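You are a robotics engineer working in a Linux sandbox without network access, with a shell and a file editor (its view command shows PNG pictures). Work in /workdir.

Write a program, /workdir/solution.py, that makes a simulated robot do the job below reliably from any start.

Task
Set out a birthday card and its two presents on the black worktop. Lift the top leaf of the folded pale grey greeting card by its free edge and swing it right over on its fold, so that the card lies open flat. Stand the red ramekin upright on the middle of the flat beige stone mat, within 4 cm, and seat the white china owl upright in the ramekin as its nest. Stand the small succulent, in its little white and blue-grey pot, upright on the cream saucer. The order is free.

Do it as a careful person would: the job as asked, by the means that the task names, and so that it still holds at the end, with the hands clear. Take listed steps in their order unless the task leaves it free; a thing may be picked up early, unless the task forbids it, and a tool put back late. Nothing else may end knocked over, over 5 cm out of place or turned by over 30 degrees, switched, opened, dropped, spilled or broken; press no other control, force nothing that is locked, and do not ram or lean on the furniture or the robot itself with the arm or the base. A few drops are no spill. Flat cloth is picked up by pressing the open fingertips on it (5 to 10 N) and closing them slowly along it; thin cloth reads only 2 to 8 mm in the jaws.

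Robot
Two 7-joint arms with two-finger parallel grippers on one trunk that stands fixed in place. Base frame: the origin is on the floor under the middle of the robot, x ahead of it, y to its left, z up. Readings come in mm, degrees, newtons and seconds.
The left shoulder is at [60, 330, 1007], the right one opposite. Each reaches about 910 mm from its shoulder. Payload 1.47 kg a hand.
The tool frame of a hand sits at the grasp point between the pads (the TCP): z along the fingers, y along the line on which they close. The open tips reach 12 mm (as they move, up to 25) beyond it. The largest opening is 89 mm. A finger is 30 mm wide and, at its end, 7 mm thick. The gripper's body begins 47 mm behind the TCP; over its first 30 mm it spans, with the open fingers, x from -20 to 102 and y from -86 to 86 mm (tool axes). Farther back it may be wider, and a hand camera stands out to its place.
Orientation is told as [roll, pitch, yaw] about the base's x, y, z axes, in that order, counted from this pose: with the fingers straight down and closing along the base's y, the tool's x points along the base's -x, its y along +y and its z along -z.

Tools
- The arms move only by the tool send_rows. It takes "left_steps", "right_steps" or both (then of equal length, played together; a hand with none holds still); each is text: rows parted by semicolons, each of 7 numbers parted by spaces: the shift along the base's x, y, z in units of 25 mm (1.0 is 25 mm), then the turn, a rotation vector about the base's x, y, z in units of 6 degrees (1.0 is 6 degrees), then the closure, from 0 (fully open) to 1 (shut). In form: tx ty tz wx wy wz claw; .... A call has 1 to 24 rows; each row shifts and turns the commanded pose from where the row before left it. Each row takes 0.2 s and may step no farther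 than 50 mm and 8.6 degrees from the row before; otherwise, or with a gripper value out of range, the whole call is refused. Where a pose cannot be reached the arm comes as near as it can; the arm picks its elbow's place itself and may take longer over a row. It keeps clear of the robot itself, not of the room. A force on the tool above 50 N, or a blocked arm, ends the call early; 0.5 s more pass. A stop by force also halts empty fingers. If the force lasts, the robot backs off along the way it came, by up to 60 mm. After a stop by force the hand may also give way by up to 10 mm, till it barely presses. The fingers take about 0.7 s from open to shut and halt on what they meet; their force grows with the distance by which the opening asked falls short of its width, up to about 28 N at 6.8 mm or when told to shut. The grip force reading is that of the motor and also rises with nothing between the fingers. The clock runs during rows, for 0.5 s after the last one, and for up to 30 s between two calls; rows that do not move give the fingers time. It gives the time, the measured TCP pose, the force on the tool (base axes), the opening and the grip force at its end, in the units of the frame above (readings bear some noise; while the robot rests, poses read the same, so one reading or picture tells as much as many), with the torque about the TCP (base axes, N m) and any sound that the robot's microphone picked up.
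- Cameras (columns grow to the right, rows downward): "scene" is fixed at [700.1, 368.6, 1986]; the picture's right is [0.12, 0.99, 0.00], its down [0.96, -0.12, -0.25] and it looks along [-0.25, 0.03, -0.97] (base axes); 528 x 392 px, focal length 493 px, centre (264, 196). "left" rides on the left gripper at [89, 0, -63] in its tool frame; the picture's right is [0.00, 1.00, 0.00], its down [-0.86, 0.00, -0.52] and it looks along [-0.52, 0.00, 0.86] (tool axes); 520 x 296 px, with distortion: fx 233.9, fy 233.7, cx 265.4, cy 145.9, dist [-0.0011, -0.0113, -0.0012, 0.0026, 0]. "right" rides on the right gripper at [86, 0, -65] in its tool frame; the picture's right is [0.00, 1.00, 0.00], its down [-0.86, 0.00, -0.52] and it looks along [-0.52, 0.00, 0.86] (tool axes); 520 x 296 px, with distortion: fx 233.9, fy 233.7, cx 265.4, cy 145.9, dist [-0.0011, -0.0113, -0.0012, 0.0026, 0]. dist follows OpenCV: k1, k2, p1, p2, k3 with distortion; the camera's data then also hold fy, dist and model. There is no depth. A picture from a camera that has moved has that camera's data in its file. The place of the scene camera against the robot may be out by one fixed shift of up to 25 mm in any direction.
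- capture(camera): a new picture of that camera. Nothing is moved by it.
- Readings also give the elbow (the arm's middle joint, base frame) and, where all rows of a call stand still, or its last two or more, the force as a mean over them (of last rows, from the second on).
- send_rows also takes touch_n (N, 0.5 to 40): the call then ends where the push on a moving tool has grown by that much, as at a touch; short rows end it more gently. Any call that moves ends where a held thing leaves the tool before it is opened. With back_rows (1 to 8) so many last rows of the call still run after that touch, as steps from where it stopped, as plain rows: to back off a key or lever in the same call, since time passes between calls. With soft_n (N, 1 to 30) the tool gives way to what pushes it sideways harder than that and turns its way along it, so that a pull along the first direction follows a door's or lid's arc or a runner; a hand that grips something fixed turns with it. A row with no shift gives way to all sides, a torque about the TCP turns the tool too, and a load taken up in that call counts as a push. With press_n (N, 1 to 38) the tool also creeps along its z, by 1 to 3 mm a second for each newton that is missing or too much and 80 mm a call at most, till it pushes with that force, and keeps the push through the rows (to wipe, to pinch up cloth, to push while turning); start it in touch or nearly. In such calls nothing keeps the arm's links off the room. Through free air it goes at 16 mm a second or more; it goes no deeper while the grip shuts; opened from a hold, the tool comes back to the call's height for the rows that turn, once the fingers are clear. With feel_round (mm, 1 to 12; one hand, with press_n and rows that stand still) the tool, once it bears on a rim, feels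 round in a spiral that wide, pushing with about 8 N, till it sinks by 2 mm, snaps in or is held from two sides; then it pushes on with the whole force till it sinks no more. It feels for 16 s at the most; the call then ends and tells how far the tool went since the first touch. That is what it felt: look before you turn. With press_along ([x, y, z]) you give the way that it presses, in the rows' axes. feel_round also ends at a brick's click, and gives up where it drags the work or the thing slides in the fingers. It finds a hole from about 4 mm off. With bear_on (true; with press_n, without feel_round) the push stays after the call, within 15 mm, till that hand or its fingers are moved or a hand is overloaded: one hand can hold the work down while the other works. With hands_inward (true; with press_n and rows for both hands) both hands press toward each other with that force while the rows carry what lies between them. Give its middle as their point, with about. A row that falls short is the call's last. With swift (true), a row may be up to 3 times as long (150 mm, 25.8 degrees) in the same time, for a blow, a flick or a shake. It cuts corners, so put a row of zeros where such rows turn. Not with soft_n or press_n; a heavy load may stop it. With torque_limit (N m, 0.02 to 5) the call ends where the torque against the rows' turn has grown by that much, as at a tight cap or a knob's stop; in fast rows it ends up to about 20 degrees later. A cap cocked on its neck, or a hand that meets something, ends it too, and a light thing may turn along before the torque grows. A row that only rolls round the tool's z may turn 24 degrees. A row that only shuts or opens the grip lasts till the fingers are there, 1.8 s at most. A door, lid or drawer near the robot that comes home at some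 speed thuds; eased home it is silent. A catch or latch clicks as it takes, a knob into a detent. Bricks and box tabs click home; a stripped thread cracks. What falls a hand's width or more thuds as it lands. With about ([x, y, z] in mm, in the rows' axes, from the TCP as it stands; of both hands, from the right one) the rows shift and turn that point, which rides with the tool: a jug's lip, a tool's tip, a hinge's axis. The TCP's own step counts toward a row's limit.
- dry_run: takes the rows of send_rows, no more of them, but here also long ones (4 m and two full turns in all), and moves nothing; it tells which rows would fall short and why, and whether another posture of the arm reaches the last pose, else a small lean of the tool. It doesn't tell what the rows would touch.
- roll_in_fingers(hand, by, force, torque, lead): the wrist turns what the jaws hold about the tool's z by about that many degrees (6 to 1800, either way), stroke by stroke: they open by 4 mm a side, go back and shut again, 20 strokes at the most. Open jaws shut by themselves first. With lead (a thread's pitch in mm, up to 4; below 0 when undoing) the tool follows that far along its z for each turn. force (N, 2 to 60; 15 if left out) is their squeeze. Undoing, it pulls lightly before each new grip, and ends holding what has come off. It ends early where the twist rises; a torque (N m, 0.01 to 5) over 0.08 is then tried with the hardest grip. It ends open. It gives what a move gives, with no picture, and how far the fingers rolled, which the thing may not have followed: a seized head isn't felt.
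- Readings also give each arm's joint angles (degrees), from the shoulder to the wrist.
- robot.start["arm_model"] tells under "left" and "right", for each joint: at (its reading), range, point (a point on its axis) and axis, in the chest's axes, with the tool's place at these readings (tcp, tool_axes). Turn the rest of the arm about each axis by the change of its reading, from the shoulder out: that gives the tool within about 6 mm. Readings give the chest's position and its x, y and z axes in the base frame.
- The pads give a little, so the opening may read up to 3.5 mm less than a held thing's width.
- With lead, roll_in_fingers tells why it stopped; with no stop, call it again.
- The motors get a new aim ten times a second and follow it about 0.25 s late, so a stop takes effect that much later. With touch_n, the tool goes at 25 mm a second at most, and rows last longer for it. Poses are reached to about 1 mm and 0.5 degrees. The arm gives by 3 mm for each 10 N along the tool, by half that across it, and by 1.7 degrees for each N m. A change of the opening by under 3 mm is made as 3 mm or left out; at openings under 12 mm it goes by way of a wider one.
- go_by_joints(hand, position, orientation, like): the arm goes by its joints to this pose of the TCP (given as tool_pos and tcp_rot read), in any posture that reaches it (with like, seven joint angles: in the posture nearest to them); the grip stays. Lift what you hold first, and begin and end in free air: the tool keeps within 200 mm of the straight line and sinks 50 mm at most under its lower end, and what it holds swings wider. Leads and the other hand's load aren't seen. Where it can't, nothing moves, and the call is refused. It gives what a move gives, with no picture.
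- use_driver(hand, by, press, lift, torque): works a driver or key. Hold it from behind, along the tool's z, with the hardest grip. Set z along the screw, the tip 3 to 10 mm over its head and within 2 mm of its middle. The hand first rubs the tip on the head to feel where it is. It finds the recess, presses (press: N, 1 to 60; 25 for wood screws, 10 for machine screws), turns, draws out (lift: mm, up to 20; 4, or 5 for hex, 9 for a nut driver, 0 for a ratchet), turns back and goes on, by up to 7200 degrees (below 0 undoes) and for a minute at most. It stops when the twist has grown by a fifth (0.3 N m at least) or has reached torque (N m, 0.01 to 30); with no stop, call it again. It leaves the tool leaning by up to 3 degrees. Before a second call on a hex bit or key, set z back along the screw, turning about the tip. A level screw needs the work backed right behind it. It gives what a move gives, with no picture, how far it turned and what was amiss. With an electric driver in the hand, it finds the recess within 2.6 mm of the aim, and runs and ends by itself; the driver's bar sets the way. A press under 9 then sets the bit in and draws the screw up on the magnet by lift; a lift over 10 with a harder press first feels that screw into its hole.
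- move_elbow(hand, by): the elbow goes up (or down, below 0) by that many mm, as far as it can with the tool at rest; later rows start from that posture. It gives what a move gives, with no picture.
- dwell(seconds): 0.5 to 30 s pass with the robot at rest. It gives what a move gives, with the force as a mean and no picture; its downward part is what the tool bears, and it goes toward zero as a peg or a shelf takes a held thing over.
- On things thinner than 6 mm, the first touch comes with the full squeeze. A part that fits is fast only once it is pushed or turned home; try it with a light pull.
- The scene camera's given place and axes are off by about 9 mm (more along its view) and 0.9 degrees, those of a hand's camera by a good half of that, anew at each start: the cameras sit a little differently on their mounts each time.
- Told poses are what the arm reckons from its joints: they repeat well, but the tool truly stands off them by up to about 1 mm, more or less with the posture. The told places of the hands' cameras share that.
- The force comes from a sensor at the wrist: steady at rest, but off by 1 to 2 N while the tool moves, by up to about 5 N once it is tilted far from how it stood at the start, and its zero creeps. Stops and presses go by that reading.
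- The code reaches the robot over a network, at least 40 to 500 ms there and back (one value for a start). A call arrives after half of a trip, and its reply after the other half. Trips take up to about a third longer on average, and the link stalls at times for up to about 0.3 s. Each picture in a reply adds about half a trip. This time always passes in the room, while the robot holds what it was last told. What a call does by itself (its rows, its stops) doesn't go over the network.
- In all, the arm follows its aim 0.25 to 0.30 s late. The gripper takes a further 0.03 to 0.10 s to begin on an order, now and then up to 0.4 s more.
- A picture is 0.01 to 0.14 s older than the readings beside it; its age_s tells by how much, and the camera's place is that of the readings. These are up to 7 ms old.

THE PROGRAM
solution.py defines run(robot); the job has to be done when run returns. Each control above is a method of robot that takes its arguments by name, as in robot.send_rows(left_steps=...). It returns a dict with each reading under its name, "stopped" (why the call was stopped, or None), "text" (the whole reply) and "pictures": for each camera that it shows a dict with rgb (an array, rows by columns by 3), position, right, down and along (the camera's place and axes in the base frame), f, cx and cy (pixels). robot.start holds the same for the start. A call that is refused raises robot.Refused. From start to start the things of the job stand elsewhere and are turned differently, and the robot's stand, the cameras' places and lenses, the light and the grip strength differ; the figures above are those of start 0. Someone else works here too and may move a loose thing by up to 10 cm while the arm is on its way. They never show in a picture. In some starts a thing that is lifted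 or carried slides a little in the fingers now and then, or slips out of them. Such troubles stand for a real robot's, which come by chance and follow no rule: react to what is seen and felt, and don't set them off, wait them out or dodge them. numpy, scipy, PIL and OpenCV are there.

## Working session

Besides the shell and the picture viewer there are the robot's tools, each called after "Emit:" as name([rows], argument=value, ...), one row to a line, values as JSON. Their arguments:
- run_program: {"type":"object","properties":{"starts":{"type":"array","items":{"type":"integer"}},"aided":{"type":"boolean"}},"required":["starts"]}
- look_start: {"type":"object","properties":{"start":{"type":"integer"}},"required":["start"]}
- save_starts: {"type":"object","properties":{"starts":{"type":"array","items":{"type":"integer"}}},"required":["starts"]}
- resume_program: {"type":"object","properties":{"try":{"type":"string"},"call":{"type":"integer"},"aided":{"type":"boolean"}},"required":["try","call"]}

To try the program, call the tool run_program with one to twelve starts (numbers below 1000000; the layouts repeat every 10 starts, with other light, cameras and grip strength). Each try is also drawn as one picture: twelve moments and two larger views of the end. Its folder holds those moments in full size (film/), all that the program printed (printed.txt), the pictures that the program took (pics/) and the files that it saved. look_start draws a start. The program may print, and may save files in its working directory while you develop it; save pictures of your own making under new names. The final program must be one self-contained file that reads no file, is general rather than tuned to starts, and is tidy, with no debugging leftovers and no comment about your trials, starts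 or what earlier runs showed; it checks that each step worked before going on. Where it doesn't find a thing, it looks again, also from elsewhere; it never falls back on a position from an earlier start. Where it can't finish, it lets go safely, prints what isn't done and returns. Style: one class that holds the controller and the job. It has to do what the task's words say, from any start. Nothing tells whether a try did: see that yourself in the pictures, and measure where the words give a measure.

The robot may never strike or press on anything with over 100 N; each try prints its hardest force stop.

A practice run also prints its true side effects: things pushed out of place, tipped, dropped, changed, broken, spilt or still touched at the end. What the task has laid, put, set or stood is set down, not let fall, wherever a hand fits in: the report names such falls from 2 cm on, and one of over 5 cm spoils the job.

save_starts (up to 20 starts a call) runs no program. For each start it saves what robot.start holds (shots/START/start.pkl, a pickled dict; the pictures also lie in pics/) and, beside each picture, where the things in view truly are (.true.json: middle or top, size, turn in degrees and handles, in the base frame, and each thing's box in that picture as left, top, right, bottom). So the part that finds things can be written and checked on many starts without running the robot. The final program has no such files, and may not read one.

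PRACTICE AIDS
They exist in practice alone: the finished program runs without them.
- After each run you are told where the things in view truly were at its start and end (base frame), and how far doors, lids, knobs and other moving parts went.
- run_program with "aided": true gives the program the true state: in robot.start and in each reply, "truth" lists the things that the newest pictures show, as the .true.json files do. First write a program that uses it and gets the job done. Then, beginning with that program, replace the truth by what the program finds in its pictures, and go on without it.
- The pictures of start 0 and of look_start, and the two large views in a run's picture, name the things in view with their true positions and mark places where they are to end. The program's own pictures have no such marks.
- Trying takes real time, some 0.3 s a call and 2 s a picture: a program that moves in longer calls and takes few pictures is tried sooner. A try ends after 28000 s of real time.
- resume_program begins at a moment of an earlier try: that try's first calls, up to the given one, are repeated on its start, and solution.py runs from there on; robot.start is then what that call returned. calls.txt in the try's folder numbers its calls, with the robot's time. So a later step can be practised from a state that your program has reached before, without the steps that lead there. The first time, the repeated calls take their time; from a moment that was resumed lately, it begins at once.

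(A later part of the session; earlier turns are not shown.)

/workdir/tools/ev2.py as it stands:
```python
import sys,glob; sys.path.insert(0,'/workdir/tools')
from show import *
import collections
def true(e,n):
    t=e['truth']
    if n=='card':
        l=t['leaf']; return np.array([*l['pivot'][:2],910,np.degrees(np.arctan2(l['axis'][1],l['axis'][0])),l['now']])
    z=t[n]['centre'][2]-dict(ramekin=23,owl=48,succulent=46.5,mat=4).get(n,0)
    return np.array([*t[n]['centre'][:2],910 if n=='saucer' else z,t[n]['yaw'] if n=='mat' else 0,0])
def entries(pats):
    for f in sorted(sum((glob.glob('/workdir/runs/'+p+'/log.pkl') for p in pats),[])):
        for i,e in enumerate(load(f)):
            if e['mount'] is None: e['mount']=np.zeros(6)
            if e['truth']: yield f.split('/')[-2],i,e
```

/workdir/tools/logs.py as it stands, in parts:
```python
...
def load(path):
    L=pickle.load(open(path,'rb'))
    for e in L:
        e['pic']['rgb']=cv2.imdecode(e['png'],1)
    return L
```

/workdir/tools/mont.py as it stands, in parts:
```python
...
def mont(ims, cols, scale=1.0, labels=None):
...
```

```bash
cd /workdir; for d in runs/014_*; do echo == $d; grep "!!\|^mount\|END\|^card" $d/dbg.txt | grep -v "load .* BIG" | cut -c1-150; done
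```

```text
== runs/014_start63
mount [-2.9, -0.49, 2.67, 0.09, -0.5, -0.1] err [-1.6  1.1  0. ]
!! MOVED ramekin [326.0, 316.0, 933.0] 58.0 -> [396.0, 346.0, 933.0] 58.0 t 70.7 tcp [306.1, 282.5, 950.0]
!! Trouble: the ramekin is no longer where it was
    spot ramekin seen 0.59 0.59 err [-1.3  1.   0. ] !! JUMP 0.5s
    spot owl seen 0.37 0.37 err [10.5  8.3  0. ] !! BIG  0.6s
    lower owl -7.2 err [ 1.5  0.1 -7.2] !! BIG F [0.2, 0.2, -0.2]
    spot owl seen 0.39 0.39 err [9.4 5.  0. ] !! BIG  0.6s
    spot owl seen 0.38 0.38 err [9.9 5.9 0. ] !! BIG  0.6s
card [349.7  82.6 910.    0.1  33.2] shift [0. 0. 0.]
card [348.2  81.7 910.    0.   56.2] shift [0. 0. 0.]
card [350.5  83.6 910.   -0.5 179. ] shift [0. 0. 0.]
    spot owl seen 0.39 0.39 err [10.3  5.7  0. ] !! BIG  0.5s
!! All done.
END t 351.6 pictures 81 cpu 47
== runs/014_start68
    cand ramekin [([585.0, 331.0], 0.22), ([586.0, 812.0], 0.21), ([586.0, 350.0], 0.2)] err [219.8 -43.6   0. ] !! BIG
    spot ramekin seen 0.37 0.42 err [205.3 -35.8   0. ] !! BIG !! JUMP 0.2s
!! Trouble: the views of the ramekin don't agree
    spot ramekin seen 0.38 0.43 err [208.9 -37.6   0. ] !! BIG  0.2s
!! Trouble: the views of the ramekin don't agree
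    spot ramekin seen 0.38 0.42 err [207.6 -36.1   0. ] !! BIG  0.2s
!! Trouble: the views of the ramekin don't agree
    spot ramekin seen 0.38 0.4 err [207.6 -35.8   0. ] !! BIG  0.1s
!! Trouble: the ramekin doesn't show from all sides
    spot ramekin seen 0.39 0.43 err [207.9 -37.2   0. ] !! BIG  0.2s
!! Trouble: the views of the ramekin don't agree
    spot ramekin seen 0.38 0.44 err [208.3 -37.2   0. ] !! BIG  0.1s
!! Trouble: the views of the ramekin don't agree
    cand mat [([589.0, 708.0], 0.6), ([221.0, 204.0], 0.49), ([221.0, 204.0], 0.49)] err [-14.6  -8.5   0. ] !! BIG
    spot mat seen 0.6 0.62 err [-14.4  -8.1   0. ] !! BIG  0.5s
    cand saucer [([660.0, 109.0], 0.69), ([555.0, -169.0], 0.26), ([384.0, 214.0], 0.25)] err [-14.5   1.6   0. ] !! BIG
    spot saucer seen 0.69 0.69 err [-14.5   1.8   0. ] !! BIG  0.0s
    spot ramekin seen 0.03 0.12 err [208.3 -37.2   0. ] !! BIG  0.5s
    cand succulent [([552.0, 342.0], 0.44), ([784.0, 448.0], 0.27), ([726.0, 548.0], 0.26)] err [-15.5   0.5   8.5] !! BIG
    cand succulent [([553.0, 342.0], 0.43), ([784.0, 448.0], 0.26), ([726.0, 547.0], 0.25)] err [-15.1   0.9   8.5] !! BIG
    spot succulent seen 0.65 0.65 err [-10.2   2.8   8.5] !! BIG  0.0s
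    cand owl [([662.0, 500.0], 0.36), ([221.0, 705.0], 0.35), ([800.0, 455.0], 0.29)] err [-11.4  -4.2   0. ] !! BIG
    cand owl [([661.0, 500.0], 0.36), ([221.0, 705.0], 0.36), ([800.0, 456.0], 0.29)] err [-12.1  -3.5   0. ] !! BIG
    spot owl seen 0.6 0.6 err [-6.7  0.4  0. ] !! BIG  0.0s
    cand card [([389.0, 132.0], 0.45), ([252.0, 204.0], 0.3), ([251.0, 230.0], 0.3)] err [-10.8  -1.1   0.    0.    1.2] !! BIG
    cand card [([389.0, 132.0], 0.46), ([252.0, 203.0], 0.3), ([252.0, 231.0], 0.3)] err [-10.8  -0.6   0.    0.    1.4] !! BIG
    spot card seen 0.43 0.43 err [-2.5  7.5  0.  -0.2  1.4] !! BIG  0.7s
    spot card seen 0.41 0.41 err [-1.4 10.1  0.  -0.1  1.4] !! BIG  0.8s
    spot card seen 0.42 0.42 err [-1.2  9.   0.  -0.4  1.4] !! BIG  0.7s
    spot card seen 0.5 0.5 err [-2.8  7.3  0.  -0.4  1.2] !! BIG !! JUMP 0.6s
    spot card seen 0.41 0.41 err [-2.   9.6  0.  -0.1  1.2] !! BIG  0.9s
    spot card seen 0.42 0.42 err [-1.4  9.   0.  -0.4  1.2] !! BIG  0.6s
    spot card no 0.03 0.06 err [-148.    97.9    0.     5.2   -2.5] !! BIG  0.9s
    spot card no -0.0 0.06 err [-148.    97.9    0.     5.2   -2.5] !! BIG  0.7s
    spot card no 0.06 0.08 err [-148.    97.9    0.     5.2   -2.5] !! BIG  0.8s
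    cand card [([391.0, 135.0], 0.46), ([390.0, 135.0], 0.46), ([253.0, 6.0], 0.2)] err [-9.1  2.2  0.   1.5  3.7] !! BIG
    spot card seen 0.15 0.16 err [-9.1  2.2  0.   1.5  3.7] !! BIG  0.8s
    spot card seen 0.03 0.06 err [-9.1  2.2  0.   1.5  3.7] !! BIG  0.6s
    spot card seen 0.09 0.09 err [-9.1  2.2  0.   1.5  3.7] !! BIG  0.8s
    spot card seen 0.15 0.16 err [-9.6  2.2  0.   1.5  3.9] !! BIG  0.8s
    spot card seen 0.04 0.06 err [-9.6  2.2  0.   1.5  3.9] !! BIG  0.8s
    spot card seen 0.07 0.08 err [-9.6  2.2  0.   1.5  3.9] !! BIG  0.7s
    cand card [([391.0, 133.0], 0.38), ([391.0, 133.0], 0.38), ([390.0, 119.0], 0.33)] err [-9.1  0.   0.   0.   0.9] !! BIG
    spot card seen 0.43 0.43 err [-2.1  6.9  0.   0.   0.9] !! BIG  0.5s
    spot mat seen 0.77 0.77 err [-10.3  -3.1   0. ] !! BIG  0.0s
    spot ramekin seen 0.4 0.45 err [208.5 -37.8   0. ] !! BIG  0.1s
    spot ramekin seen 0.38 0.38 err [208.7 -29.8   0. ] !! BIG  0.2s
!! Trouble: the fingers touched something on their way round the ramekin
    spot mat seen 0.6 0.62 err [-14.4  -8.3   0. ] !! BIG  0.6s
    spot saucer seen 0.67 0.67 err [-14.3   1.4   0. ] !! BIG  0.0s
    spot ramekin seen 0.03 0.12 err [208.7 -29.8   0. ] !! BIG  0.5s
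    spot succulent seen 0.42 0.42 err [-15.3   1.4   8.5] !! BIG  0.4s
    spot owl seen 0.36 0.36 err [-11.2  -4.6   0. ] !! BIG  0.7s
    spot card seen 0.45 0.45 err [-11.1  -2.6   0.   -0.2   0.9] !! BIG !! JUMP 1.1s
    spot mat seen 0.79 0.79 err [-10.3  -2.9   0. ] !! BIG  0.0s
    spot ramekin seen 0.38 0.42 err [207.9 -39.1   0. ] !! BIG  0.2s
    spot ramekin no 0.02 0.1 err [207.9 -39.1   0. ] !! BIG  0.1s
!! Trouble: the ramekin is no longer where it was
    spot mat seen 0.6 0.63 err [-14.6  -9.1   0. ] !! BIG  0.5s
    spot saucer seen 0.68 0.68 err [-14.7   2.8   0. ] !! BIG  0.0s
    spot ramekin seen 0.02 0.13 err [207.9 -39.1   0. ] !! BIG  0.5s
    spot succulent seen 0.42 0.43 err [-16.1   0.5   8.5] !! BIG  0.4s
    spot owl seen 0.36 0.37 err [-11.2  -4.4   0. ] !! BIG  0.6s
    spot card seen 0.46 0.46 err [-11.1  -2.6   0.    0.    0.9] !! BIG  1.2s
    spot mat seen 0.78 0.78 err [-10.3  -2.9   0. ] !! BIG  0.0s
    spot ramekin seen 0.38 0.4 err [207.8 -35.4   0. ] !! BIG  0.1s
    spot ramekin no -0.02 0.1 err [207.8 -35.4   0. ] !! BIG  0.2s
!! Trouble: the ramekin is no longer where it was
    spot mat seen 0.61 0.63 err [-14.4  -8.7   0. ] !! BIG  0.5s
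    spot saucer seen 0.68 0.68 err [-14.3   0.9   0. ] !! BIG  0.0s
    spot ramekin seen 0.03 0.09 err [207.8 -35.4   0. ] !! BIG  0.5s
    spot succulent seen 0.42 0.42 err [-15.3   1.6   8.5] !! BIG  0.5s
    spot owl seen 0.36 0.37 err [-11.4  -4.2   0. ] !! BIG  0.7s
    spot card seen 0.45 0.45 err [-10.9  -2.4   0.    0.    0.9] !! BIG  1.0s
    spot mat seen 0.77 0.77 err [-10.5  -2.9   0. ] !! BIG  0.0s
    spot ramekin seen 0.38 0.45 err [207.9 -37.4   0. ] !! BIG  0.2s
    spot ramekin no 0.0 0.1 err [207.9 -37.4   0. ] !! BIG  0.2s
!! Trouble: the ramekin is no longer where it was
    spot mat seen 0.6 0.62 err [-14.4  -8.5   0. ] !! BIG  0.5s
    spot saucer seen 0.68 0.68 err [-14.7   0.5   0. ] !! BIG  0.0s
    spot ramekin seen 0.02 0.13 err [207.9 -37.4   0. ] !! BIG  0.4s
    spot succulent seen 0.42 0.42 err [-15.7  -0.1   8.5] !! BIG  0.3s
    spot owl seen 0.36 0.36 err [-11.4  -4.6   0. ] !! BIG  0.6s
    spot card seen 0.45 0.45 err [-11.1  -2.1   0.   -0.1   0.9] !! BIG  0.8s
    spot mat seen 0.77 0.77 err [-10.5  -2.9   0. ] !! BIG  0.0s
    spot ramekin seen 0.38 0.43 err [208.1 -37.2   0. ] !! BIG  0.1s
    spot ramekin no 0.01 0.08 err [208.1 -37.2   0. ] !! BIG  0.2s
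!! Trouble: the ramekin is no longer where it was
    spot mat seen 0.6 0.62 err [-14.4  -8.5   0. ] !! BIG  0.5s
    spot saucer seen 0.68 0.68 err [-14.1   1.8   0. ] !! BIG  0.0s
    spot ramekin seen 0.03 0.11 err [208.1 -37.2   0. ] !! BIG  0.5s
    spot succulent seen 0.42 0.42 err [-14.9   1.6   8.5] !! BIG  0.5s
    spot owl seen 0.36 0.37 err [-11.8  -3.9   0. ] !! BIG  0.6s
    spot card seen 0.45 0.45 err [-11.1  -2.6   0.   -0.2   0.9] !! BIG  0.8s
    spot mat seen 0.79 0.79 err [-10.3  -3.1   0. ] !! BIG  0.0s
    spot ramekin seen 0.38 0.44 err [208.1 -37.1   0. ] !! BIG  0.1s
    spot ramekin no -0.0 0.1 err [208.1 -37.1   0. ] !! BIG  0.1s
!! Trouble: the ramekin is no longer where it was
    spot mat seen 0.61 0.63 err [-14.2  -8.9   0. ] !! BIG  0.4s
    spot saucer seen 0.7 0.7 err [-14.3   1.8   0. ] !! BIG  0.0s
    spot ramekin seen 0.02 0.11 err [208.1 -37.1   0. ] !! BIG  0.3s
    spot succulent seen 0.44 0.44 err [-15.7   0.1   8.5] !! BIG  0.3s
    spot owl seen 0.37 0.37 err [-11.8  -4.1   0. ] !! BIG  0.6s
    spot card seen 0.45 0.45 err [-10.9  -2.1   0.   -0.1   0.9] !! BIG  1.0s
    spot ramekin seen 0.37 0.42 err [207.9 -36.1   0. ] !! BIG  0.1s
    spot owl seen 0.6 0.6 err [-7.1  0.8  0. ] !! BIG  0.0s
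    spot ramekin no -0.09 0.14 err [207.9 -36.1   0. ] !! BIG  0.1s
    spot saucer seen 0.4 0.88 err [-19.6   9.1   0. ] !! BIG  0.1s
    spot ramekin no -0.09 0.16 err [207.9 -36.1   0. ] !! BIG  0.2s
    spot saucer seen 0.48 0.87 err [-16.    7.1   0. ] !! BIG  0.1s
    spot succulent no -0.01 0.01 err [-15.7   0.1   8.5] !! BIG  0.1s
    spot ramekin no -0.08 0.11 err [207.9 -36.1   0. ] !! BIG  0.2s
    spot saucer seen 0.67 0.85 err [-14.1   3.1   0. ] !! BIG  0.0s
    spot succulent seen -0.0 0.07 err [-15.7   0.1   8.5] !! BIG  0.1s
    spot ramekin seen 0.38 0.39 err [206.6 -34.8   0. ] !! BIG  0.2s
    spot mat no 0.0 0.0 err [-14.2  -8.9   0. ] !! BIG  0.2s
    spot saucer seen 0.89 0.89 err [-10.9   2.    0. ] !! BIG  0.0s
    spot succulent seen 0.58 0.58 err [-10.2   2.2   8.5] !! BIG  0.0s
    spot card no 0.0 0.0 err [-10.9  -2.1   0.   -0.1   0.9] !! BIG  0.3s
!! Trouble: the owl didn't come to stand on the ramekin
    spot mat seen 0.61 0.63 err [-14.2  -8.3   0. ] !! BIG  0.5s
    spot saucer seen 0.7 0.7 err [-13.9   1.4   0. ] !! BIG  0.0s
    spot ramekin seen -0.01 0.12 err [206.6 -34.8   0. ] !! BIG  0.5s
    spot succulent seen 0.43 0.43 err [-15.7   0.5   8.5] !! BIG  0.4s
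    spot owl seen 0.4 0.41 err [-11.2  -1.6   0. ] !! BIG  0.6s
    spot card seen 0.46 0.46 err [-11.3  -1.7   0.   -0.4   0.9] !! BIG  1.1s
    spot ramekin seen 0.39 0.44 err [208.5 -37.4   0. ] !! BIG  0.2s
    spot owl seen 0.56 0.56 err [-6.5  2.   0. ] !! BIG  0.0s
    spot owl seen 0.5 0.5 err [1.8 6.5 0. ] !! BIG  0.2s
    spot owl seen 0.49 0.49 err [-0.7  6.7  0. ] !! BIG  0.2s
    spot ramekin no -0.01 0.02 err [208.5 -37.4   0. ] !! BIG  0.2s
    spot saucer no 0.0 0.0 err [-13.9   1.4   0. ] !! BIG  0.1s
    spot succulent no 0.02 0.04 err [-15.7   0.5   8.5] !! BIG  0.2s
    spot card no -0.01 0.02 err [-11.3  -1.7   0.   -0.4   0.9] !! BIG  0.4s
    spot ramekin seen 0.41 0.41 err [204.6 -34.6   0. ] !! BIG  0.2s
    spot mat no -0.0 0.01 err [-14.2  -8.3   0. ] !! BIG  0.2s
    spot saucer seen 0.8 0.9 err [-9.6  0.7  0. ] !! BIG  0.0s
    spot succulent seen 0.56 0.59 err [-9.3  2.   8.5] !! BIG  0.1s
    spot card no 0.04 0.09 err [-11.3  -1.7   0.   -0.4   0.9] !! BIG  0.4s
    spot ramekin seen 0.4 0.41 err [205.5 -35.2   0. ] !! BIG  0.2s
    spot mat no -0.01 0.01 err [-14.2  -8.3   0. ] !! BIG  0.2s
    spot saucer seen 0.8 0.9 err [-9.4 -0.1  0. ] !! BIG  0.0s
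    spot succulent seen 0.58 0.58 err [-9.5  2.   8.5] !! BIG  0.0s
    spot card no 0.06 0.12 err [-11.3  -1.7   0.   -0.4   0.9] !! BIG  0.4s
!! Trouble: the owl didn't come to stand on the ramekin
    spot mat seen 0.6 0.62 err [-14.4  -8.5   0. ] !! BIG  0.5s
    spot saucer seen 0.69 0.69 err [-14.3   2.4   0. ] !! BIG  0.0s
    spot ramekin seen -0.01 0.1 err [205.5 -35.2   0. ] !! BIG  0.5s
    spot succulent seen 0.43 0.43 err [-15.3   1.6   8.5] !! BIG  0.4s
    spot owl seen 0.4 0.4 err [-12.4  -2.6   0. ] !! BIG  0.8s
    spot card seen 0.45 0.45 err [-11.1  -2.6   0.   -0.1   0.9] !! BIG  1.2s
    spot ramekin seen 0.39 0.44 err [208.5 -38.    0. ] !! BIG  0.1s
    spot owl seen 0.52 0.52 err [-7.6  1.5  0. ] !! BIG  0.2s
    spot owl seen 0.49 0.49 err [0.9 7.  0. ] !! BIG  0.2s
    spot ramekin no 0.0 0.03 err [208.5 -38.    0. ] !! BIG  0.1s
    spot succulent seen 0.03 0.07 err [-15.3   1.6   8.5] !! BIG  0.1s
    spot card seen -0.01 0.03 err [-11.1  -2.6   0.   -0.1   0.9] !! BIG  0.3s
    spot ramekin seen 0.41 0.41 err [204.6 -34.4   0. ] !! BIG  0.2s
    spot mat no -0.0 0.01 err [-14.4  -8.5   0. ] !! BIG  0.2s
    spot saucer seen 0.8 0.9 err [-9.2  0.3  0. ] !! BIG  0.0s
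    spot succulent seen 0.57 0.59 err [-9.5  2.   8.5] !! BIG  0.0s
    spot card no 0.06 0.13 err [-11.1  -2.6   0.   -0.1   0.9] !! BIG  0.4s
    spot ramekin seen 0.4 0.41 err [205.5 -35.6   0. ] !! BIG  0.2s
    spot mat no -0.0 0.01 err [-14.4  -8.5   0. ] !! BIG  0.2s
    spot saucer seen 0.79 0.89 err [-10.2   0.1   0. ] !! BIG  0.0s
    spot succulent seen 0.58 0.59 err [-9.7  1.8  8.5] !! BIG  0.0s
    spot card no 0.07 0.16 err [-11.1  -2.6   0.   -0.1   0.9] !! BIG  0.4s
!! Trouble: the owl didn't come to stand on the ramekin
    spot mat seen 0.58 0.61 err [-14.6  -8.5   0. ] !! BIG  0.5s
    spot saucer seen 0.69 0.69 err [-13.6   1.6   0. ] !! BIG  0.0s
    spot ramekin no -0.01 0.1 err [205.5 -35.6   0. ] !! BIG  0.5s
    spot ramekin seen 0.4 0.44 err [208.7 -36.5   0. ] !! BIG  0.2s
    spot succulent seen 0.42 0.42 err [-14.9   1.6   8.5] !! BIG  0.5s
    spot owl seen 0.42 0.42 err [-10.5  -2.    0. ] !! BIG  0.5s
    spot card seen 0.45 0.45 err [-10.9  -2.6   0.   -0.1   0.9] !! BIG  0.9s
    spot ramekin seen 0.38 0.43 err [207.9 -36.7   0. ] !! BIG  0.2s
    spot owl seen 0.59 0.59 err [-7.8  2.3  0. ] !! BIG  0.0s
    spot ramekin no -0.09 0.14 err [207.9 -36.7   0. ] !! BIG  0.2s
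    spot saucer seen 0.1 0.22 err [-13.6   1.6   0. ] !! BIG  0.1s
    spot succulent seen 0.0 0.16 err [-14.9   1.6   8.5] !! BIG  0.1s
    spot ramekin seen 0.42 0.42 err [205.1 -35.    0. ] !! BIG  0.2s
    spot mat no -0.01 0.02 err [-14.6  -8.5   0. ] !! BIG  0.2s
    spot saucer seen 0.8 0.89 err [-9.8  0.1  0. ] !! BIG  0.0s
    spot succulent seen 0.58 0.6 err [-9.5  2.   8.5] !! BIG  0.0s
    spot card no 0.07 0.16 err [-10.9  -2.6   0.   -0.1   0.9] !! BIG  0.3s
    spot ramekin seen 0.41 0.41 err [205.9 -35.4   0. ] !! BIG  0.1s
    spot mat no -0.0 0.01 err [-14.6  -8.5   0. ] !! BIG  0.1s
    spot saucer seen 0.8 0.9 err [-9.2  0.1  0. ] !! BIG  0.0s
    spot succulent seen 0.58 0.58 err [-9.5  2.   8.5] !! BIG  0.0s
    spot card no 0.07 0.16 err [-10.9  -2.6   0.   -0.1   0.9] !! BIG  0.3s
    lower owl 95.0 err [-4.2 -1.4  8. ] !! BIG F [0.3, -0.1, 0.4]
!! Trouble: the owl didn't come to stand on the ramekin
    lower owl 9.8 err [-5.1 -2.1  7.8] !! BIG F [0.2, 0.1, 0.3]
    spot mat seen 0.6 0.62 err [-14.4  -9.1   0. ] !! BIG  0.5s
    spot saucer seen 0.69 0.69 err [-13.9   1.8   0. ] !! BIG  0.0s
    spot ramekin seen -0.0 0.1 err [205.9 -35.4   0. ] !! BIG  0.5s
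    spot succulent seen 0.43 0.43 err [-15.3   0.5   8.5] !! BIG  0.4s
    spot owl seen 0.41 0.41 err [-9.8 -3.6  0. ] !! BIG  0.7s
    spot card seen 0.45 0.45 err [-11.1  -2.4   0.   -0.2   0.9] !! BIG  1.2s
    spot ramekin seen 0.39 0.44 err [208.5 -37.8   0. ] !! BIG  0.2s
    spot owl seen 0.57 0.57 err [-7.   2.6  0. ] !! BIG  0.0s
< truncated lines 219-1095 >
...  0.3s
    spot owl seen 0.21 0.24 err [108.6 -76.6  18. ] !! BIG  0.3s
    spot owl no 0.19 0.23 err [108.6 -76.6  18. ] !! BIG  0.2s
    spot owl seen 0.11 0.18 err [-108.9 -447.9   18. ] !! BIG  0.3s
    spot owl no -0.12 0.18 err [-108.9 -447.9   18. ] !! BIG  0.2s
    spot owl seen -0.09 0.17 err [-108.9 -447.9   18. ] !! BIG  0.2s
!! Trouble: the owl can't be found
    cand owl [([642.0, 667.0], 0.42), ([809.0, 468.0], 0.41), ([535.0, 201.0], 0.32)] err [-4.2 18.6 18. ] !! BIG
    cand owl [([809.0, 467.0], 0.42), ([643.0, 668.0], 0.39), ([536.0, 201.0], 0.33)] err [ 163.  -180.9   18. ] !! BIG
    spot owl seen 0.19 0.21 err [ 163.  -180.9   18. ] !! BIG  0.2s
    spot owl no 0.1 0.14 err [ 163.  -180.9   18. ] !! BIG  0.3s
    spot owl seen 0.19 0.27 err [ 163.  -180.9   18. ] !! BIG  0.2s
    spot owl seen 0.19 0.31 err [-2.8 20.5 18. ] !! BIG  0.3s
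    spot owl seen 0.24 0.39 err [-2.8 20.5 18. ] !! BIG  0.2s
    spot owl seen 0.3 0.34 err [-2.8 20.5 18. ] !! BIG  0.2s
    spot owl seen 0.22 0.27 err [-110.4 -446.8   18. ] !! BIG  0.2s
    spot owl seen -0.16 0.24 err [-110.4 -446.8   18. ] !! BIG  0.2s
    spot owl seen -0.06 0.21 err [-110.4 -446.8   18. ] !! BIG  0.2s
    cand owl [([810.0, 468.0], 0.48), ([525.0, 60.0], 0.33), ([243.0, -160.0], 0.3)] err [ 163.8 -180.5   18. ] !! BIG
    spot owl seen 0.21 0.22 err [ 163.8 -180.5   18. ] !! BIG  0.2s
    spot owl no 0.07 0.12 err [ 163.8 -180.5   18. ] !! BIG  0.3s
    spot owl seen 0.17 0.23 err [ 163.8 -180.5   18. ] !! BIG  0.2s
    spot owl seen 0.13 0.18 err [-120.9 -588.5   18. ] !! BIG  0.2s
    spot owl no 0.09 0.17 err [-120.9 -588.5   18. ] !! BIG  0.2s
    spot owl seen 0.11 0.23 err [-120.9 -588.5   18. ] !! BIG  0.2s
    spot owl no 0.03 0.13 err [-403.2 -808.2   18. ] !! BIG  0.2s
    spot owl no -0.1 0.12 err [-403.2 -808.2   18. ] !! BIG  0.2s
    spot owl no 0.12 0.14 err [-403.2 -808.2   18. ] !! BIG  0.2s
    cand owl [([809.0, 469.0], 0.51), ([756.0, 572.0], 0.34), ([538.0, 200.0], 0.32)] err [ 163.4 -179.    18. ] !! BIG
    spot owl seen 0.22 0.23 err [ 163.4 -179.    18. ] !! BIG  0.3s
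    spot owl no 0.05 0.1 err [ 163.4 -179.    18. ] !! BIG  0.2s
    spot owl seen 0.12 0.19 err [ 163.4 -179.    18. ] !! BIG  0.2s
    spot owl no 0.19 0.28 err [109.8 -75.9  18. ] !! BIG  0.3s
    spot owl seen 0.21 0.23 err [109.8 -75.9  18. ] !! BIG  0.2s
    spot owl no 0.19 0.23 err [109.8 -75.9  18. ] !! BIG  0.3s
    spot owl seen 0.13 0.18 err [-108.5 -447.5   18. ] !! BIG  0.2s
    spot owl no -0.11 0.18 err [-108.5 -447.5   18. ] !! BIG  0.2s
    spot owl seen -0.14 0.22 err [-108.5 -447.5   18. ] !! BIG  0.2s
!! Trouble: the owl can't be found
    cand owl [([809.0, 468.0], 0.41), ([641.0, 666.0], 0.4), ([535.0, 201.0], 0.33)] err [ 163.  -180.5   18. ] !! BIG
    spot owl seen 0.21 0.22 err [ 163.  -180.5   18. ] !! BIG  0.2s
    spot owl no 0.08 0.12 err [ 163.  -180.5   18. ] !! BIG  0.2s
    spot owl seen 0.15 0.22 err [ 163.  -180.5   18. ] !! BIG  0.2s
    spot owl seen 0.2 0.37 err [-5.  18.2 18. ] !! BIG  0.2s
    spot owl seen 0.19 0.32 err [-5.  18.2 18. ] !! BIG  0.2s
    spot owl seen 0.27 0.31 err [-5.  18.2 18. ] !! BIG  0.2s
    spot owl seen 0.23 0.27 err [-111.1 -446.8   18. ] !! BIG  0.2s
    spot owl seen -0.19 0.25 err [-111.1 -446.8   18. ] !! BIG  0.2s
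    spot owl seen 0.05 0.18 err [-111.1 -446.8   18. ] !! BIG  0.2s
    cand owl [([810.0, 468.0], 0.5), ([524.0, 60.0], 0.33), ([244.0, -160.0], 0.32)] err [ 163.8 -180.5   18. ] !! BIG
    spot owl seen 0.21 0.22 err [ 163.8 -180.5   18. ] !! BIG  0.3s
    spot owl no 0.08 0.12 err [ 163.8 -180.5   18. ] !! BIG  0.2s
    spot owl seen 0.16 0.24 err [ 163.8 -180.5   18. ] !! BIG  0.2s
    spot owl seen 0.13 0.18 err [-122.  -587.8   18. ] !! BIG  0.2s
    spot owl no 0.07 0.21 err [-122.  -587.8   18. ] !! BIG  0.2s
    spot owl no 0.12 0.24 err [-122.  -587.8   18. ] !! BIG  0.2s
    spot owl no 0.03 0.11 err [-402.5 -807.9   18. ] !! BIG  0.2s
    spot owl no -0.09 0.11 err [-402.5 -807.9   18. ] !! BIG  0.2s
    spot owl no 0.12 0.15 err [-402.5 -807.9   18. ] !! BIG  0.2s
    cand owl [([810.0, 468.0], 0.51), ([755.0, 571.0], 0.36), ([538.0, 200.0], 0.32)] err [ 163.8 -179.8   18. ] !! BIG
    spot owl seen 0.22 0.23 err [ 163.8 -179.8   18. ] !! BIG  0.2s
    spot owl no 0.05 0.1 err [ 163.8 -179.8   18. ] !! BIG  0.2s
    spot owl seen 0.13 0.2 err [ 163.8 -179.8   18. ] !! BIG  0.2s
    spot owl no 0.18 0.26 err [109.  -76.6  18. ] !! BIG  0.2s
    spot owl seen 0.24 0.24 err [109.  -76.6  18. ] !! BIG  0.2s
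    spot owl no 0.18 0.24 err [109.  -76.6  18. ] !! BIG  0.2s
    spot owl seen 0.1 0.18 err [-108.5 -447.5   18. ] !! BIG  0.2s
    spot owl no -0.11 0.17 err [-108.5 -447.5   18. ] !! BIG  0.2s
    spot owl seen -0.14 0.22 err [-108.5 -447.5   18. ] !! BIG  0.2s
!! Trouble: the owl can't be found
    cand owl [([809.0, 468.0], 0.43), ([642.0, 667.0], 0.4), ([535.0, 201.0], 0.32)] err [ 163.  -180.5   18. ] !! BIG
    spot owl seen 0.43 0.43 err [ 163.  -180.5   18. ] !! BIG  0.7s
    spot owl seen 0.2 0.22 err [ 163.  -180.5   18. ] !! BIG  0.3s
    spot owl no 0.09 0.12 err [ 163.  -180.5   18. ] !! BIG  0.3s
    spot owl seen 0.18 0.26 err [ 163.  -180.5   18. ] !! BIG  0.2s
    cand owl [([809.0, 468.0], 0.42), ([642.0, 667.0], 0.4), ([536.0, 202.0], 0.33)] err [ 163.  -180.5   18. ] !! BIG
    spot owl seen 0.22 0.22 err [ 163.  -180.5   18. ] !! BIG  0.2s
    spot owl no 0.09 0.12 err [ 163.  -180.5   18. ] !! BIG  0.2s
    spot owl seen 0.15 0.21 err [ 163.  -180.5   18. ] !! BIG  0.2s
    spot owl seen 0.24 0.36 err [-3.9 18.6 18. ] !! BIG  0.2s
    spot owl seen 0.22 0.35 err [-3.9 18.6 18. ] !! BIG  0.3s
    spot owl seen 0.28 0.33 err [-3.9 18.6 18. ] !! BIG  0.2s
    spot owl seen 0.22 0.29 err [-110.4 -446.4   18. ] !! BIG  0.2s
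    spot owl seen -0.14 0.21 err [-110.4 -446.4   18. ] !! BIG  0.2s
    spot owl seen -0.07 0.22 err [-110.4 -446.4   18. ] !! BIG  0.2s
    cand owl [([810.0, 468.0], 0.48), ([526.0, 60.0], 0.34), ([244.0, -159.0], 0.29)] err [ 163.8 -180.1   18. ] !! BIG
    spot owl seen 0.2 0.21 err [ 163.8 -180.1   18. ] !! BIG  0.3s
    spot owl no 0.06 0.1 err [ 163.8 -180.1   18. ] !! BIG  0.2s
    spot owl seen 0.17 0.22 err [ 163.8 -180.1   18. ] !! BIG  0.2s
    spot owl seen 0.14 0.2 err [-120.5 -588.1   18. ] !! BIG  0.3s
    spot owl seen 0.11 0.19 err [-120.5 -588.1   18. ] !! BIG  0.2s
    spot owl no 0.1 0.25 err [-120.5 -588.1   18. ] !! BIG  0.2s
    spot owl no 0.02 0.1 err [-402.5 -806.8   18. ] !! BIG  0.2s
    spot owl no -0.1 0.12 err [-402.5 -806.8   18. ] !! BIG  0.2s
    spot owl no 0.1 0.12 err [-402.5 -806.8   18. ] !! BIG  0.2s
    cand owl [([810.0, 469.0], 0.5), ([756.0, 571.0], 0.36), ([538.0, 200.0], 0.32)] err [ 163.8 -179.    18. ] !! BIG
    spot owl seen 0.22 0.23 err [ 163.8 -179.    18. ] !! BIG  0.2s
    spot owl no 0.05 0.1 err [ 163.8 -179.    18. ] !! BIG  0.2s
    spot owl seen 0.1 0.17 err [ 163.8 -179.    18. ] !! BIG  0.2s
    spot owl no 0.18 0.26 err [109.8 -77.   18. ] !! BIG  0.3s
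    spot owl seen 0.21 0.23 err [109.8 -77.   18. ] !! BIG  0.2s
    spot owl no 0.18 0.23 err [109.8 -77.   18. ] !! BIG  0.2s
    spot owl seen 0.1 0.18 err [-108.5 -447.5   18. ] !! BIG  0.2s
    spot owl no -0.12 0.17 err [-108.5 -447.5   18. ] !! BIG  0.2s
    spot owl seen -0.14 0.23 err [-108.5 -447.5   18. ] !! BIG  0.2s
!! Trouble: the owl can't be found
    cand owl [([809.0, 468.0], 0.42), ([641.0, 666.0], 0.38), ([535.0, 202.0], 0.34)] err [ 163.  -179.8   18. ] !! BIG
    cand owl [([810.0, 468.0], 0.43), ([642.0, 667.0], 0.38), ([535.0, 202.0], 0.32)] err [ 163.8 -180.5   18. ] !! BIG
    spot owl seen 0.22 0.23 err [ 163.8 -180.5   18. ] !! BIG  0.2s
    spot owl no 0.08 0.12 err [ 163.8 -180.5   18. ] !! BIG  0.2s
    spot owl seen 0.15 0.21 err [ 163.8 -180.5   18. ] !! BIG  0.2s
    spot owl seen 0.22 0.37 err [-3.5 19.  18. ] !! BIG  0.2s
    spot owl seen 0.23 0.37 err [-3.5 19.  18. ] !! BIG  0.2s
    spot owl seen 0.28 0.34 err [-3.5 19.  18. ] !! BIG  0.3s
    spot owl seen 0.26 0.32 err [-111.1 -446.    18. ] !! BIG  0.2s
    spot owl seen -0.16 0.24 err [-111.1 -446.    18. ] !! BIG  0.2s
    spot owl seen 0.03 0.23 err [-111.1 -446.    18. ] !! BIG  0.3s
    cand owl [([809.0, 468.0], 0.47), ([525.0, 60.0], 0.34), ([244.0, -161.0], 0.29)] err [ 163.4 -179.8   18. ] !! BIG
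    spot owl seen 0.2 0.21 err [ 163.4 -179.8   18. ] !! BIG  0.2s
    spot owl no 0.08 0.11 err [ 163.4 -179.8   18. ] !! BIG  0.3s
    spot owl seen 0.14 0.2 err [ 163.4 -179.8   18. ] !! BIG  0.2s
    spot owl seen 0.12 0.17 err [-120.9 -588.5   18. ] !! BIG  0.3s
    spot owl seen 0.08 0.2 err [-120.9 -588.5   18. ] !! BIG  0.3s
    spot owl seen 0.11 0.22 err [-120.9 -588.5   18. ] !! BIG  0.2s
    spot owl no 0.02 0.11 err [-402.1 -809.    18. ] !! BIG  0.3s
    spot owl no -0.1 0.13 err [-402.1 -809.    18. ] !! BIG  0.2s
    spot owl no 0.13 0.15 err [-402.1 -809.    18. ] !! BIG  0.2s
    cand owl [([810.0, 468.0], 0.49), ([755.0, 571.0], 0.36), ([538.0, 201.0], 0.33)] err [ 164.5 -180.5   18. ] !! BIG
    spot owl seen 0.21 0.22 err [ 164.5 -180.5   18. ] !! BIG  0.2s
    spot owl no 0.06 0.11 err [ 164.5 -180.5   18. ] !! BIG  0.3s
    spot owl seen 0.17 0.21 err [ 164.5 -180.5   18. ] !! BIG  0.3s
    spot owl no 0.18 0.27 err [108.6 -76.6  18. ] !! BIG  0.3s
    spot owl seen 0.22 0.24 err [108.6 -76.6  18. ] !! BIG  0.3s
    spot owl no 0.19 0.24 err [108.6 -76.6  18. ] !! BIG  0.2s
    spot owl seen 0.12 0.17 err [-108.5 -447.1   18. ] !! BIG  0.3s
    spot owl no -0.13 0.19 err [-108.5 -447.1   18. ] !! BIG  0.2s
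    spot owl seen -0.13 0.22 err [-108.5 -447.1   18. ] !! BIG  0.3s
!! Trouble: the owl can't be found
    cand owl [([809.0, 467.0], 0.42), ([641.0, 667.0], 0.38), ([535.0, 202.0], 0.34)] err [ 163.  -181.2   18. ] !! BIG
    spot owl seen 0.19 0.21 err [ 163.  -181.2   18. ] !! BIG  0.3s
    spot owl no 0.1 0.13 err [ 163.  -181.2   18. ] !! BIG  0.3s
    spot owl seen 0.19 0.26 err [ 163.  -181.2   18. ] !! BIG  0.2s
    spot owl seen 0.22 0.37 err [-4.6 18.6 18. ] !! BIG  0.3s
    spot owl seen 0.21 0.34 err [-4.6 18.6 18. ] !! BIG  0.2s
    spot owl seen 0.28 0.33 err [-4.6 18.6 18. ] !! BIG  0.2s
    spot owl seen 0.24 0.29 err [-110.8 -446.4   18. ] !! BIG  0.2s
    spot owl seen -0.16 0.24 err [-110.8 -446.4   18. ] !! BIG  0.2s
    spot owl seen 0.03 0.21 err [-110.8 -446.4   18. ] !! BIG  0.3s
    cand owl [([810.0, 468.0], 0.49), ([525.0, 60.0], 0.34), ([244.0, -160.0], 0.3)] err [ 164.1 -180.5   18. ] !! BIG
    spot owl seen 0.22 0.23 err [ 164.1 -180.5   18. ] !! BIG  0.2s
    spot owl no 0.07 0.12 err [ 164.1 -180.5   18. ] !! BIG  0.2s
    spot owl seen 0.18 0.24 err [ 164.1 -180.5   18. ] !! BIG  0.2s
    spot owl seen 0.16 0.2 err [-121.2 -588.1   18. ] !! BIG  0.2s
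    spot owl no 0.12 0.19 err [-121.2 -588.1   18. ] !! BIG  0.2s
    spot owl no 0.12 0.21 err [-121.2 -588.1   18. ] !! BIG  0.2s
    spot owl no 0.05 0.09 err [-402.1 -807.5   18. ] !! BIG  0.2s
    spot owl no -0.08 0.1 err [-402.1 -807.5   18. ] !! BIG  0.3s
    spot owl no 0.1 0.12 err [-402.1 -807.5   18. ] !! BIG  0.2s
    cand owl [([810.0, 468.0], 0.52), ([756.0, 572.0], 0.32), ([538.0, 200.0], 0.31)] err [ 163.8 -180.1   18. ] !! BIG
    spot owl seen 0.2 0.21 err [ 163.8 -180.1   18. ] !! BIG  0.3s
    spot owl no 0.08 0.12 err [ 163.8 -180.1   18. ] !! BIG  0.3s
    spot owl seen 0.16 0.23 err [ 163.8 -180.1   18. ] !! BIG  0.2s
    spot owl seen 0.2 0.29 err [110.1 -75.5  18. ] !! BIG  0.3s
    spot owl seen 0.22 0.23 err [110.1 -75.5  18. ] !! BIG  0.3s
    spot owl seen 0.18 0.23 err [110.1 -75.5  18. ] !! BIG  0.3s
    spot owl seen 0.12 0.17 err [-108.1 -447.5   18. ] !! BIG  0.3s
    spot owl no -0.1 0.17 err [-108.1 -447.5   18. ] !! BIG  0.2s
    spot owl seen -0.16 0.25 err [-108.1 -447.5   18. ] !! BIG  0.3s
!! Trouble: the owl can't be found
    cand owl [([809.0, 467.0], 0.42), ([641.0, 666.0], 0.39), ([535.0, 202.0], 0.33)] err [ 163.4 -180.9   18. ] !! BIG
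    cand owl [([809.0, 467.0], 0.42), ([642.0, 666.0], 0.39), ([535.0, 201.0], 0.34)] err [ 163.  -181.2   18. ] !! BIG
    spot owl seen 0.22 0.23 err [ 163.  -181.2   18. ] !! BIG  0.3s
    spot owl no 0.1 0.14 err [ 163.  -181.2   18. ] !! BIG  0.3s
    spot owl seen 0.19 0.26 err [ 163.  -181.2   18. ] !! BIG  0.3s
    spot owl seen 0.22 0.37 err [-4.2 18.2 18. ] !! BIG  0.2s
    spot owl seen 0.21 0.34 err [-4.2 18.2 18. ] !! BIG  0.3s
    spot owl seen 0.27 0.32 err [-4.2 18.2 18. ] !! BIG  0.2s
    spot owl seen 0.21 0.27 err [-111.1 -446.8   18. ] !! BIG  0.2s
    spot owl seen -0.17 0.25 err [-111.1 -446.8   18. ] !! BIG  0.2s
    spot owl seen 0.06 0.19 err [-111.1 -446.8   18. ] !! BIG  0.2s
    cand owl [([810.0, 468.0], 0.47), ([524.0, 60.0], 0.33), ([243.0, -160.0], 0.3)] err [ 164.1 -180.1   18. ] !! BIG
    spot owl seen 0.22 0.24 err [ 164.1 -180.1   18. ] !! BIG  0.2s
    spot owl no 0.06 0.1 err [ 164.1 -180.1   18. ] !! BIG  0.3s
    spot owl seen 0.14 0.2 err [ 164.1 -180.1   18. ] !! BIG  0.2s
    spot owl seen 0.14 0.19 err [-121.6 -588.5   18. ] !! BIG  0.3s
    spot owl seen 0.08 0.18 err [-121.6 -588.5   18. ] !! BIG  0.3s
    spot owl no 0.1 0.24 err [-121.6 -588.5   18. ] !! BIG  0.3s
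    spot owl no 0.04 0.11 err [-403.2 -808.2   18. ] !! BIG  0.2s
    spot owl no -0.11 0.13 err [-403.2 -808.2   18. ] !! BIG  0.3s
    spot owl no 0.13 0.13 err [-403.2 -808.2   18. ] !! BIG  0.2s
    cand owl [([810.0, 467.0], 0.51), ([756.0, 572.0], 0.33), ([536.0, 200.0], 0.31)] err [ 163.8 -180.9   18. ] !! BIG
    spot owl seen 0.22 0.23 err [ 163.8 -180.9   18. ] !! BIG  0.2s
    spot owl no 0.07 0.11 err [ 163.8 -180.9   18. ] !! BIG  0.3s
    spot owl seen 0.19 0.27 err [ 163.8 -180.9   18. ] !! BIG  0.2s
    spot owl seen 0.2 0.29 err [110.1 -75.5  18. ] !! BIG  0.3s
    spot owl seen 0.21 0.23 err [110.1 -75.5  18. ] !! BIG  0.2s
    spot owl seen 0.43 0.43 err [ 165.4 -193.2   18. ] !! BIG !! JUMP 0.3s
    spot owl seen 0.14 0.21 err [-109.6 -447.5   18. ] !! BIG  0.3s
    spot owl no -0.13 0.21 err [-109.6 -447.5   18. ] !! BIG  0.2s
    spot owl seen -0.06 0.17 err [-109.6 -447.5   18. ] !! BIG  0.2s
!! Trouble: the owl can't be found
    cand owl [([810.0, 468.0], 0.43), ([642.0, 667.0], 0.39), ([524.0, -2.0], 0.31)] err [ 163.8 -180.5   18. ] !! BIG
    spot owl seen 0.43 0.43 err [ 163.4 -180.7   18. ] !! BIG  0.8s
card [399.4 134.7 910.   -0.2  32.8] shift [-20.   0.   0.]
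!! MOVED card [398.0, 206.0, 921.0] -2.0 -> [399.0, 200.0, 910.0] -1.0 t 1711.7 tcp [399.8, 215.5, 1035.6]
card [396.3 127.7 910.   -1.6  51.8] shift [-12.   0.   0.]
!! MOVED card [399.0, 200.0, 910.0] -1.0 -> [392.0, 200.0, 910.0] -1.0 t 1730.0 tcp [402.7, 266.2, 932.0]
card [389.2 127.6 910.   -1.4  50. ] shift [0. 0. 0.]
card [389.9 127.8 910.   -2.2 179. ] shift [0. 0. 0.]
    spot owl seen 0.43 0.43 err [ 163.6 -180.3   18. ] !! BIG  0.8s
!! Not done: the owl in the ramekin
END t 1794.2 pictures 460 cpu 246
```

```bash
cd /workdir; head -8 runs/014_start69/dbg.txt | cut -c1-150; python3 - <<'EOF'
import sys; sys.path.insert(0,'/workdir/tools')
from ev2 import *
import pickle
ims=[]
for r in (68,69):
    L=pickle.load(open(f'runs/014_start{r}/log.pkl','rb'))
    pickle.dump(L[:45],open(f'runs/014_start{r}/log.pkl','wb'))
    L=load(f'runs/014_start{r}/log.pkl')
    for i in (0,1,3):
        e=L[i]; e['at']={'ramekin':true(e,'ramekin')}
        ims.append(np.ascontiguousarray(e['pic']['rgb'][...,::-1]))
cv2.imwrite('view/a.png',mont(ims,3,1.0))
EOF
```

```text
#0 t=6.1 survey<find<calibrate<calibrate [ 353.7  257.4 1286.5] j3 8.0
#1 t=8.1 survey<find<calibrate<calibrate [ 339.9  443.5 1287.7] j3 -6.2
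#2 t=10.0 survey<find<calibrate<calibrate [ 220.5  586.7 1287. ] j3 -21.1
    cand ramekin [([612.0, 181.0], 0.42), ([362.0, 446.0], 0.4), ([366.0, -98.0], 0.17)] err [ 257.1 -258.     0. ] !! BIG
#3 t=15.7 view<inspect<find<calibrate [ 592.9  195.4 1114.8] j3 17.2
    spot ramekin seen 0.38 0.39 err [ 234.1 -251.8    0. ] !! BIG !! JUMP 0.2s
#4 t=17.7 view<calibrate<calibrate<attempt [ 502.9  102.6 1121.1] j3 21.3
#5 t=20.3 view<calibrate<calibrate<attempt [ 645.2  173.6 1071. ] j3 21.5
```

View /workdir/view/a.png

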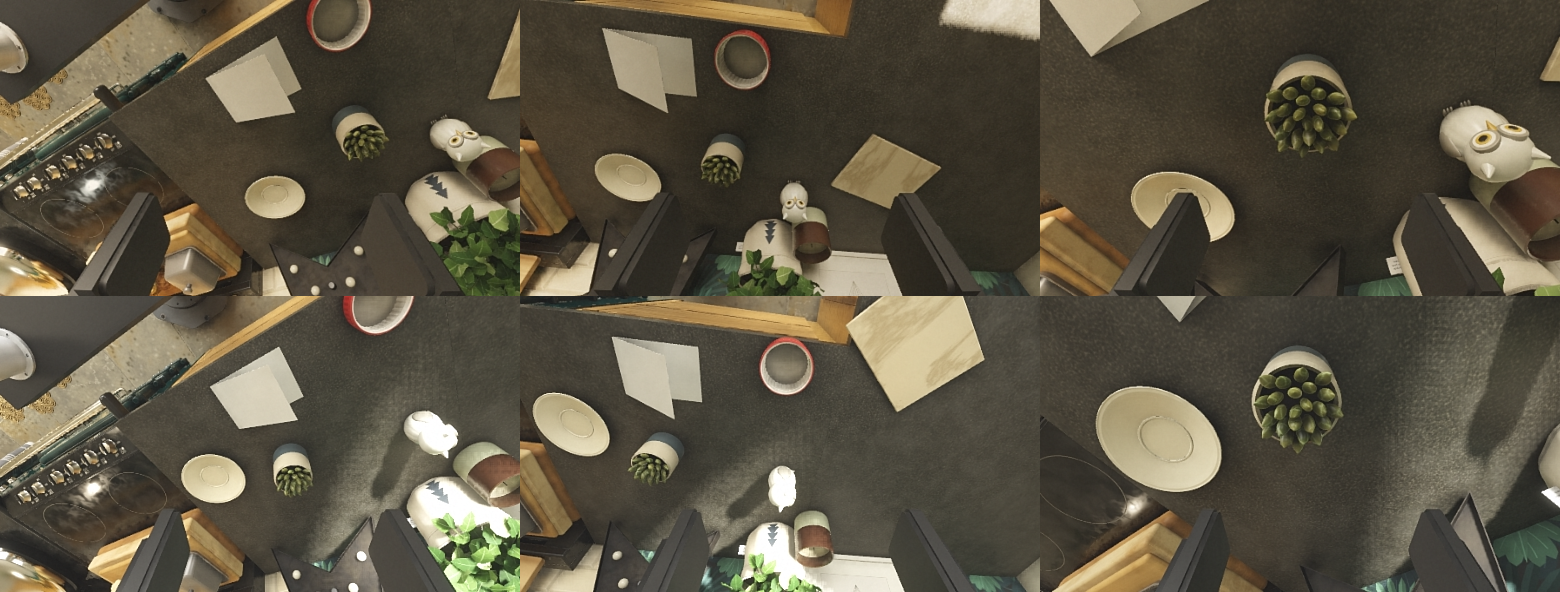

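```bash
cd /workdir; grep -n -m1 -B7 -A5 "fell short" runs/014_start69/dbg.txt | cut -c1-130;  tail -12 runs/014_start69/dbg.txt | cut -c1-130; tail -8 runs/014_start69/calls.txt | cut -c1-260; echo; grep -n -m1 -B14 -A3 "left the tool" runs/014_start74/dbg.txt | grep -v " no " | cut -c1-140; ls runs/014_start74
```

```text
71-    spot card seen 0.2 0.22 err [ 9.5 -6.9  0.   0.  -0.1] !! BIG  0.9s
72-#44 t=165.0 view<inspect<find<attempt [ 412.5  198.4 1130.7] j3 -2.2
73-#45 t=166.9 view<inspect<find<attempt [ 390.5  192.5 1129.4] j3 4.4
74-    spot card seen 0.27 0.27 err [ 9.5 -6.9  0.   0.  -0.1] !! BIG  0.6s
75-#46 t=170.7 view<inspect<find<attempt [ 570.6   35.6 1122.9] j3 7.9
76-#47 t=173.6 view<inspect<find<attempt [ 538.4    5.8 1125.5] j3 3.7
77-    spot card no 0.09 0.11 err [ 191.2 -199.1    0.    32.2   -0.6] !! BIG  0.9s
78:!! Trouble: the left hand fell short
79-#48 t=182.2 view<inspect<find<put [ 276.4  652.9 1096.6] j3 -15.9
80-    spot mat seen 0.64 0.64 err [1.6 9.1 0. ] !! BIG  0.2s
81-#49 t=186.2 view<inspect<find<put [ 591.9  195.7 1114.3] j3 19.4
82-    spot ramekin seen 0.38 0.39 err [ 234.9 -251.9    0. ] !! BIG !! JUMP 0.1s
83-grasp ramekin (0, -1) [ 94.  110.2 -40.1] [ 13.4 227.7  -0. ]
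    spot mat seen 0.52 0.52 err [ 2.7 11.   0. ] !! BIG  0.6s
    spot saucer seen 0.53 0.53 err [9.6 0.6 0. ] !! BIG  0.0s
    spot ramekin seen 0.37 0.43 err [7.8 6.9 0. ] !! BIG  0.5s
    spot succulent seen 0.53 0.53 err [10.9 -1.4 -0.5] !! BIG  0.5s
    spot owl seen 0.68 0.68 err [15.3 -0.2  0. ] !! BIG  0.1s
    spot card no 0.13 0.23 err [ 191.2 -199.1    0.    32.2   -0.6] !! BIG  1.3s
#222 t=930.5 view<inspect<find<attempt [ 570.6   35.3 1121.3] j3 16.8
#223 t=933.4 view<inspect<find<attempt [ 538.2    4.3 1125.8] j3 12.1
    spot card no -0.05 0.1 err [ 191.2 -199.1    0.    32.2   -0.6] !! BIG  0.9s
!! Trouble: the left hand fell short
!! Not done: the ramekin on the mat, the owl in the ramekin, the card open flat
END t 940.6 pictures 224 cpu 163
541 922.6 s capture
542 930.5 s send_rows
543 930.6 s capture
544 933.4 s send_rows
545 933.5 s capture
546 937.5 s send_rows
547 938.4 s go_by_joints
548 940.6 s go_by_joints

74-#26 t=117.6 confirm<pick<put<attempt [ 609.4  520.  1075.9] j3 -11.8
75-    spot owl seen 0.59 0.59 err [0.9 0.6 0. ]  0.0s
76-#27 t=123.6 confirm<pick<put<attempt [644.4 514.1 976.3] j3 -10.5
77-    spot owl seen 0.51 0.51 err [2.8 3.2 0. ]  0.2s
78-#28 t=128.4 watch_load<watch_load<carry<put [ 644.8  515.  1007. ] j3 -11.1
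79-    load owl slid 0 h 30 err [ 1.5 -0.3  0.4] tilt 1 w 56.0 F [-0.5, 0.0, -1.7]
80-#29 t=131.1 watch_load<watch_load<carry<put [ 648.7  564.9 1006.3] j3 -12.3
81-    load owl slid 0 h 30 err [ 2.3 -0.4  0.7] tilt 1 w 56.0 F [0.0, -0.3, -1.5]
82-#30 t=134.0 watch_load<watch_load<carry<put [ 648.5  617.7 1006.8] j3 -13.4
83-    load owl slid 0 h 30 err [2.  0.4 0.2] tilt 1 w 56.0 F [-0.3, -0.5, -1.6]
84-#31 t=136.8 watch_load<watch_load<carry<put [ 647.5  666.3 1005.8] j3 -14.0
85-    load owl slid 0 h 29 err [2.5 0.2 0.2] tilt 0 w 56.0 F [-0.5, -0.2, -1.6]
86-    spot ramekin seen 0.07 0.16 err [-0.   0.4  0. ]  0.2s
87-    spot mat seen 0.14 0.3 err [-5.6 -3.6  0. ]  0.2s
88:!! Trouble: stopped in row 8 (left hand): the held thing left the tool; the commanded pose is now the measured one
89-#32 t=149.8 survey<overview<attempt<run [ 353.6  256.7 1286.6] j3 7.3
90-#33 t=153.3 survey<overview<attempt<run [ 342.1  443.2 1287.7] j3 -6.8
91-#34 t=155.8 survey<overview<attempt<run [ 219.9  587.6 1287.3] j3 -21.3
calls.txt
dbg.txt
film
film.png
log.pkl
pics
printed.txt
solution.py
```

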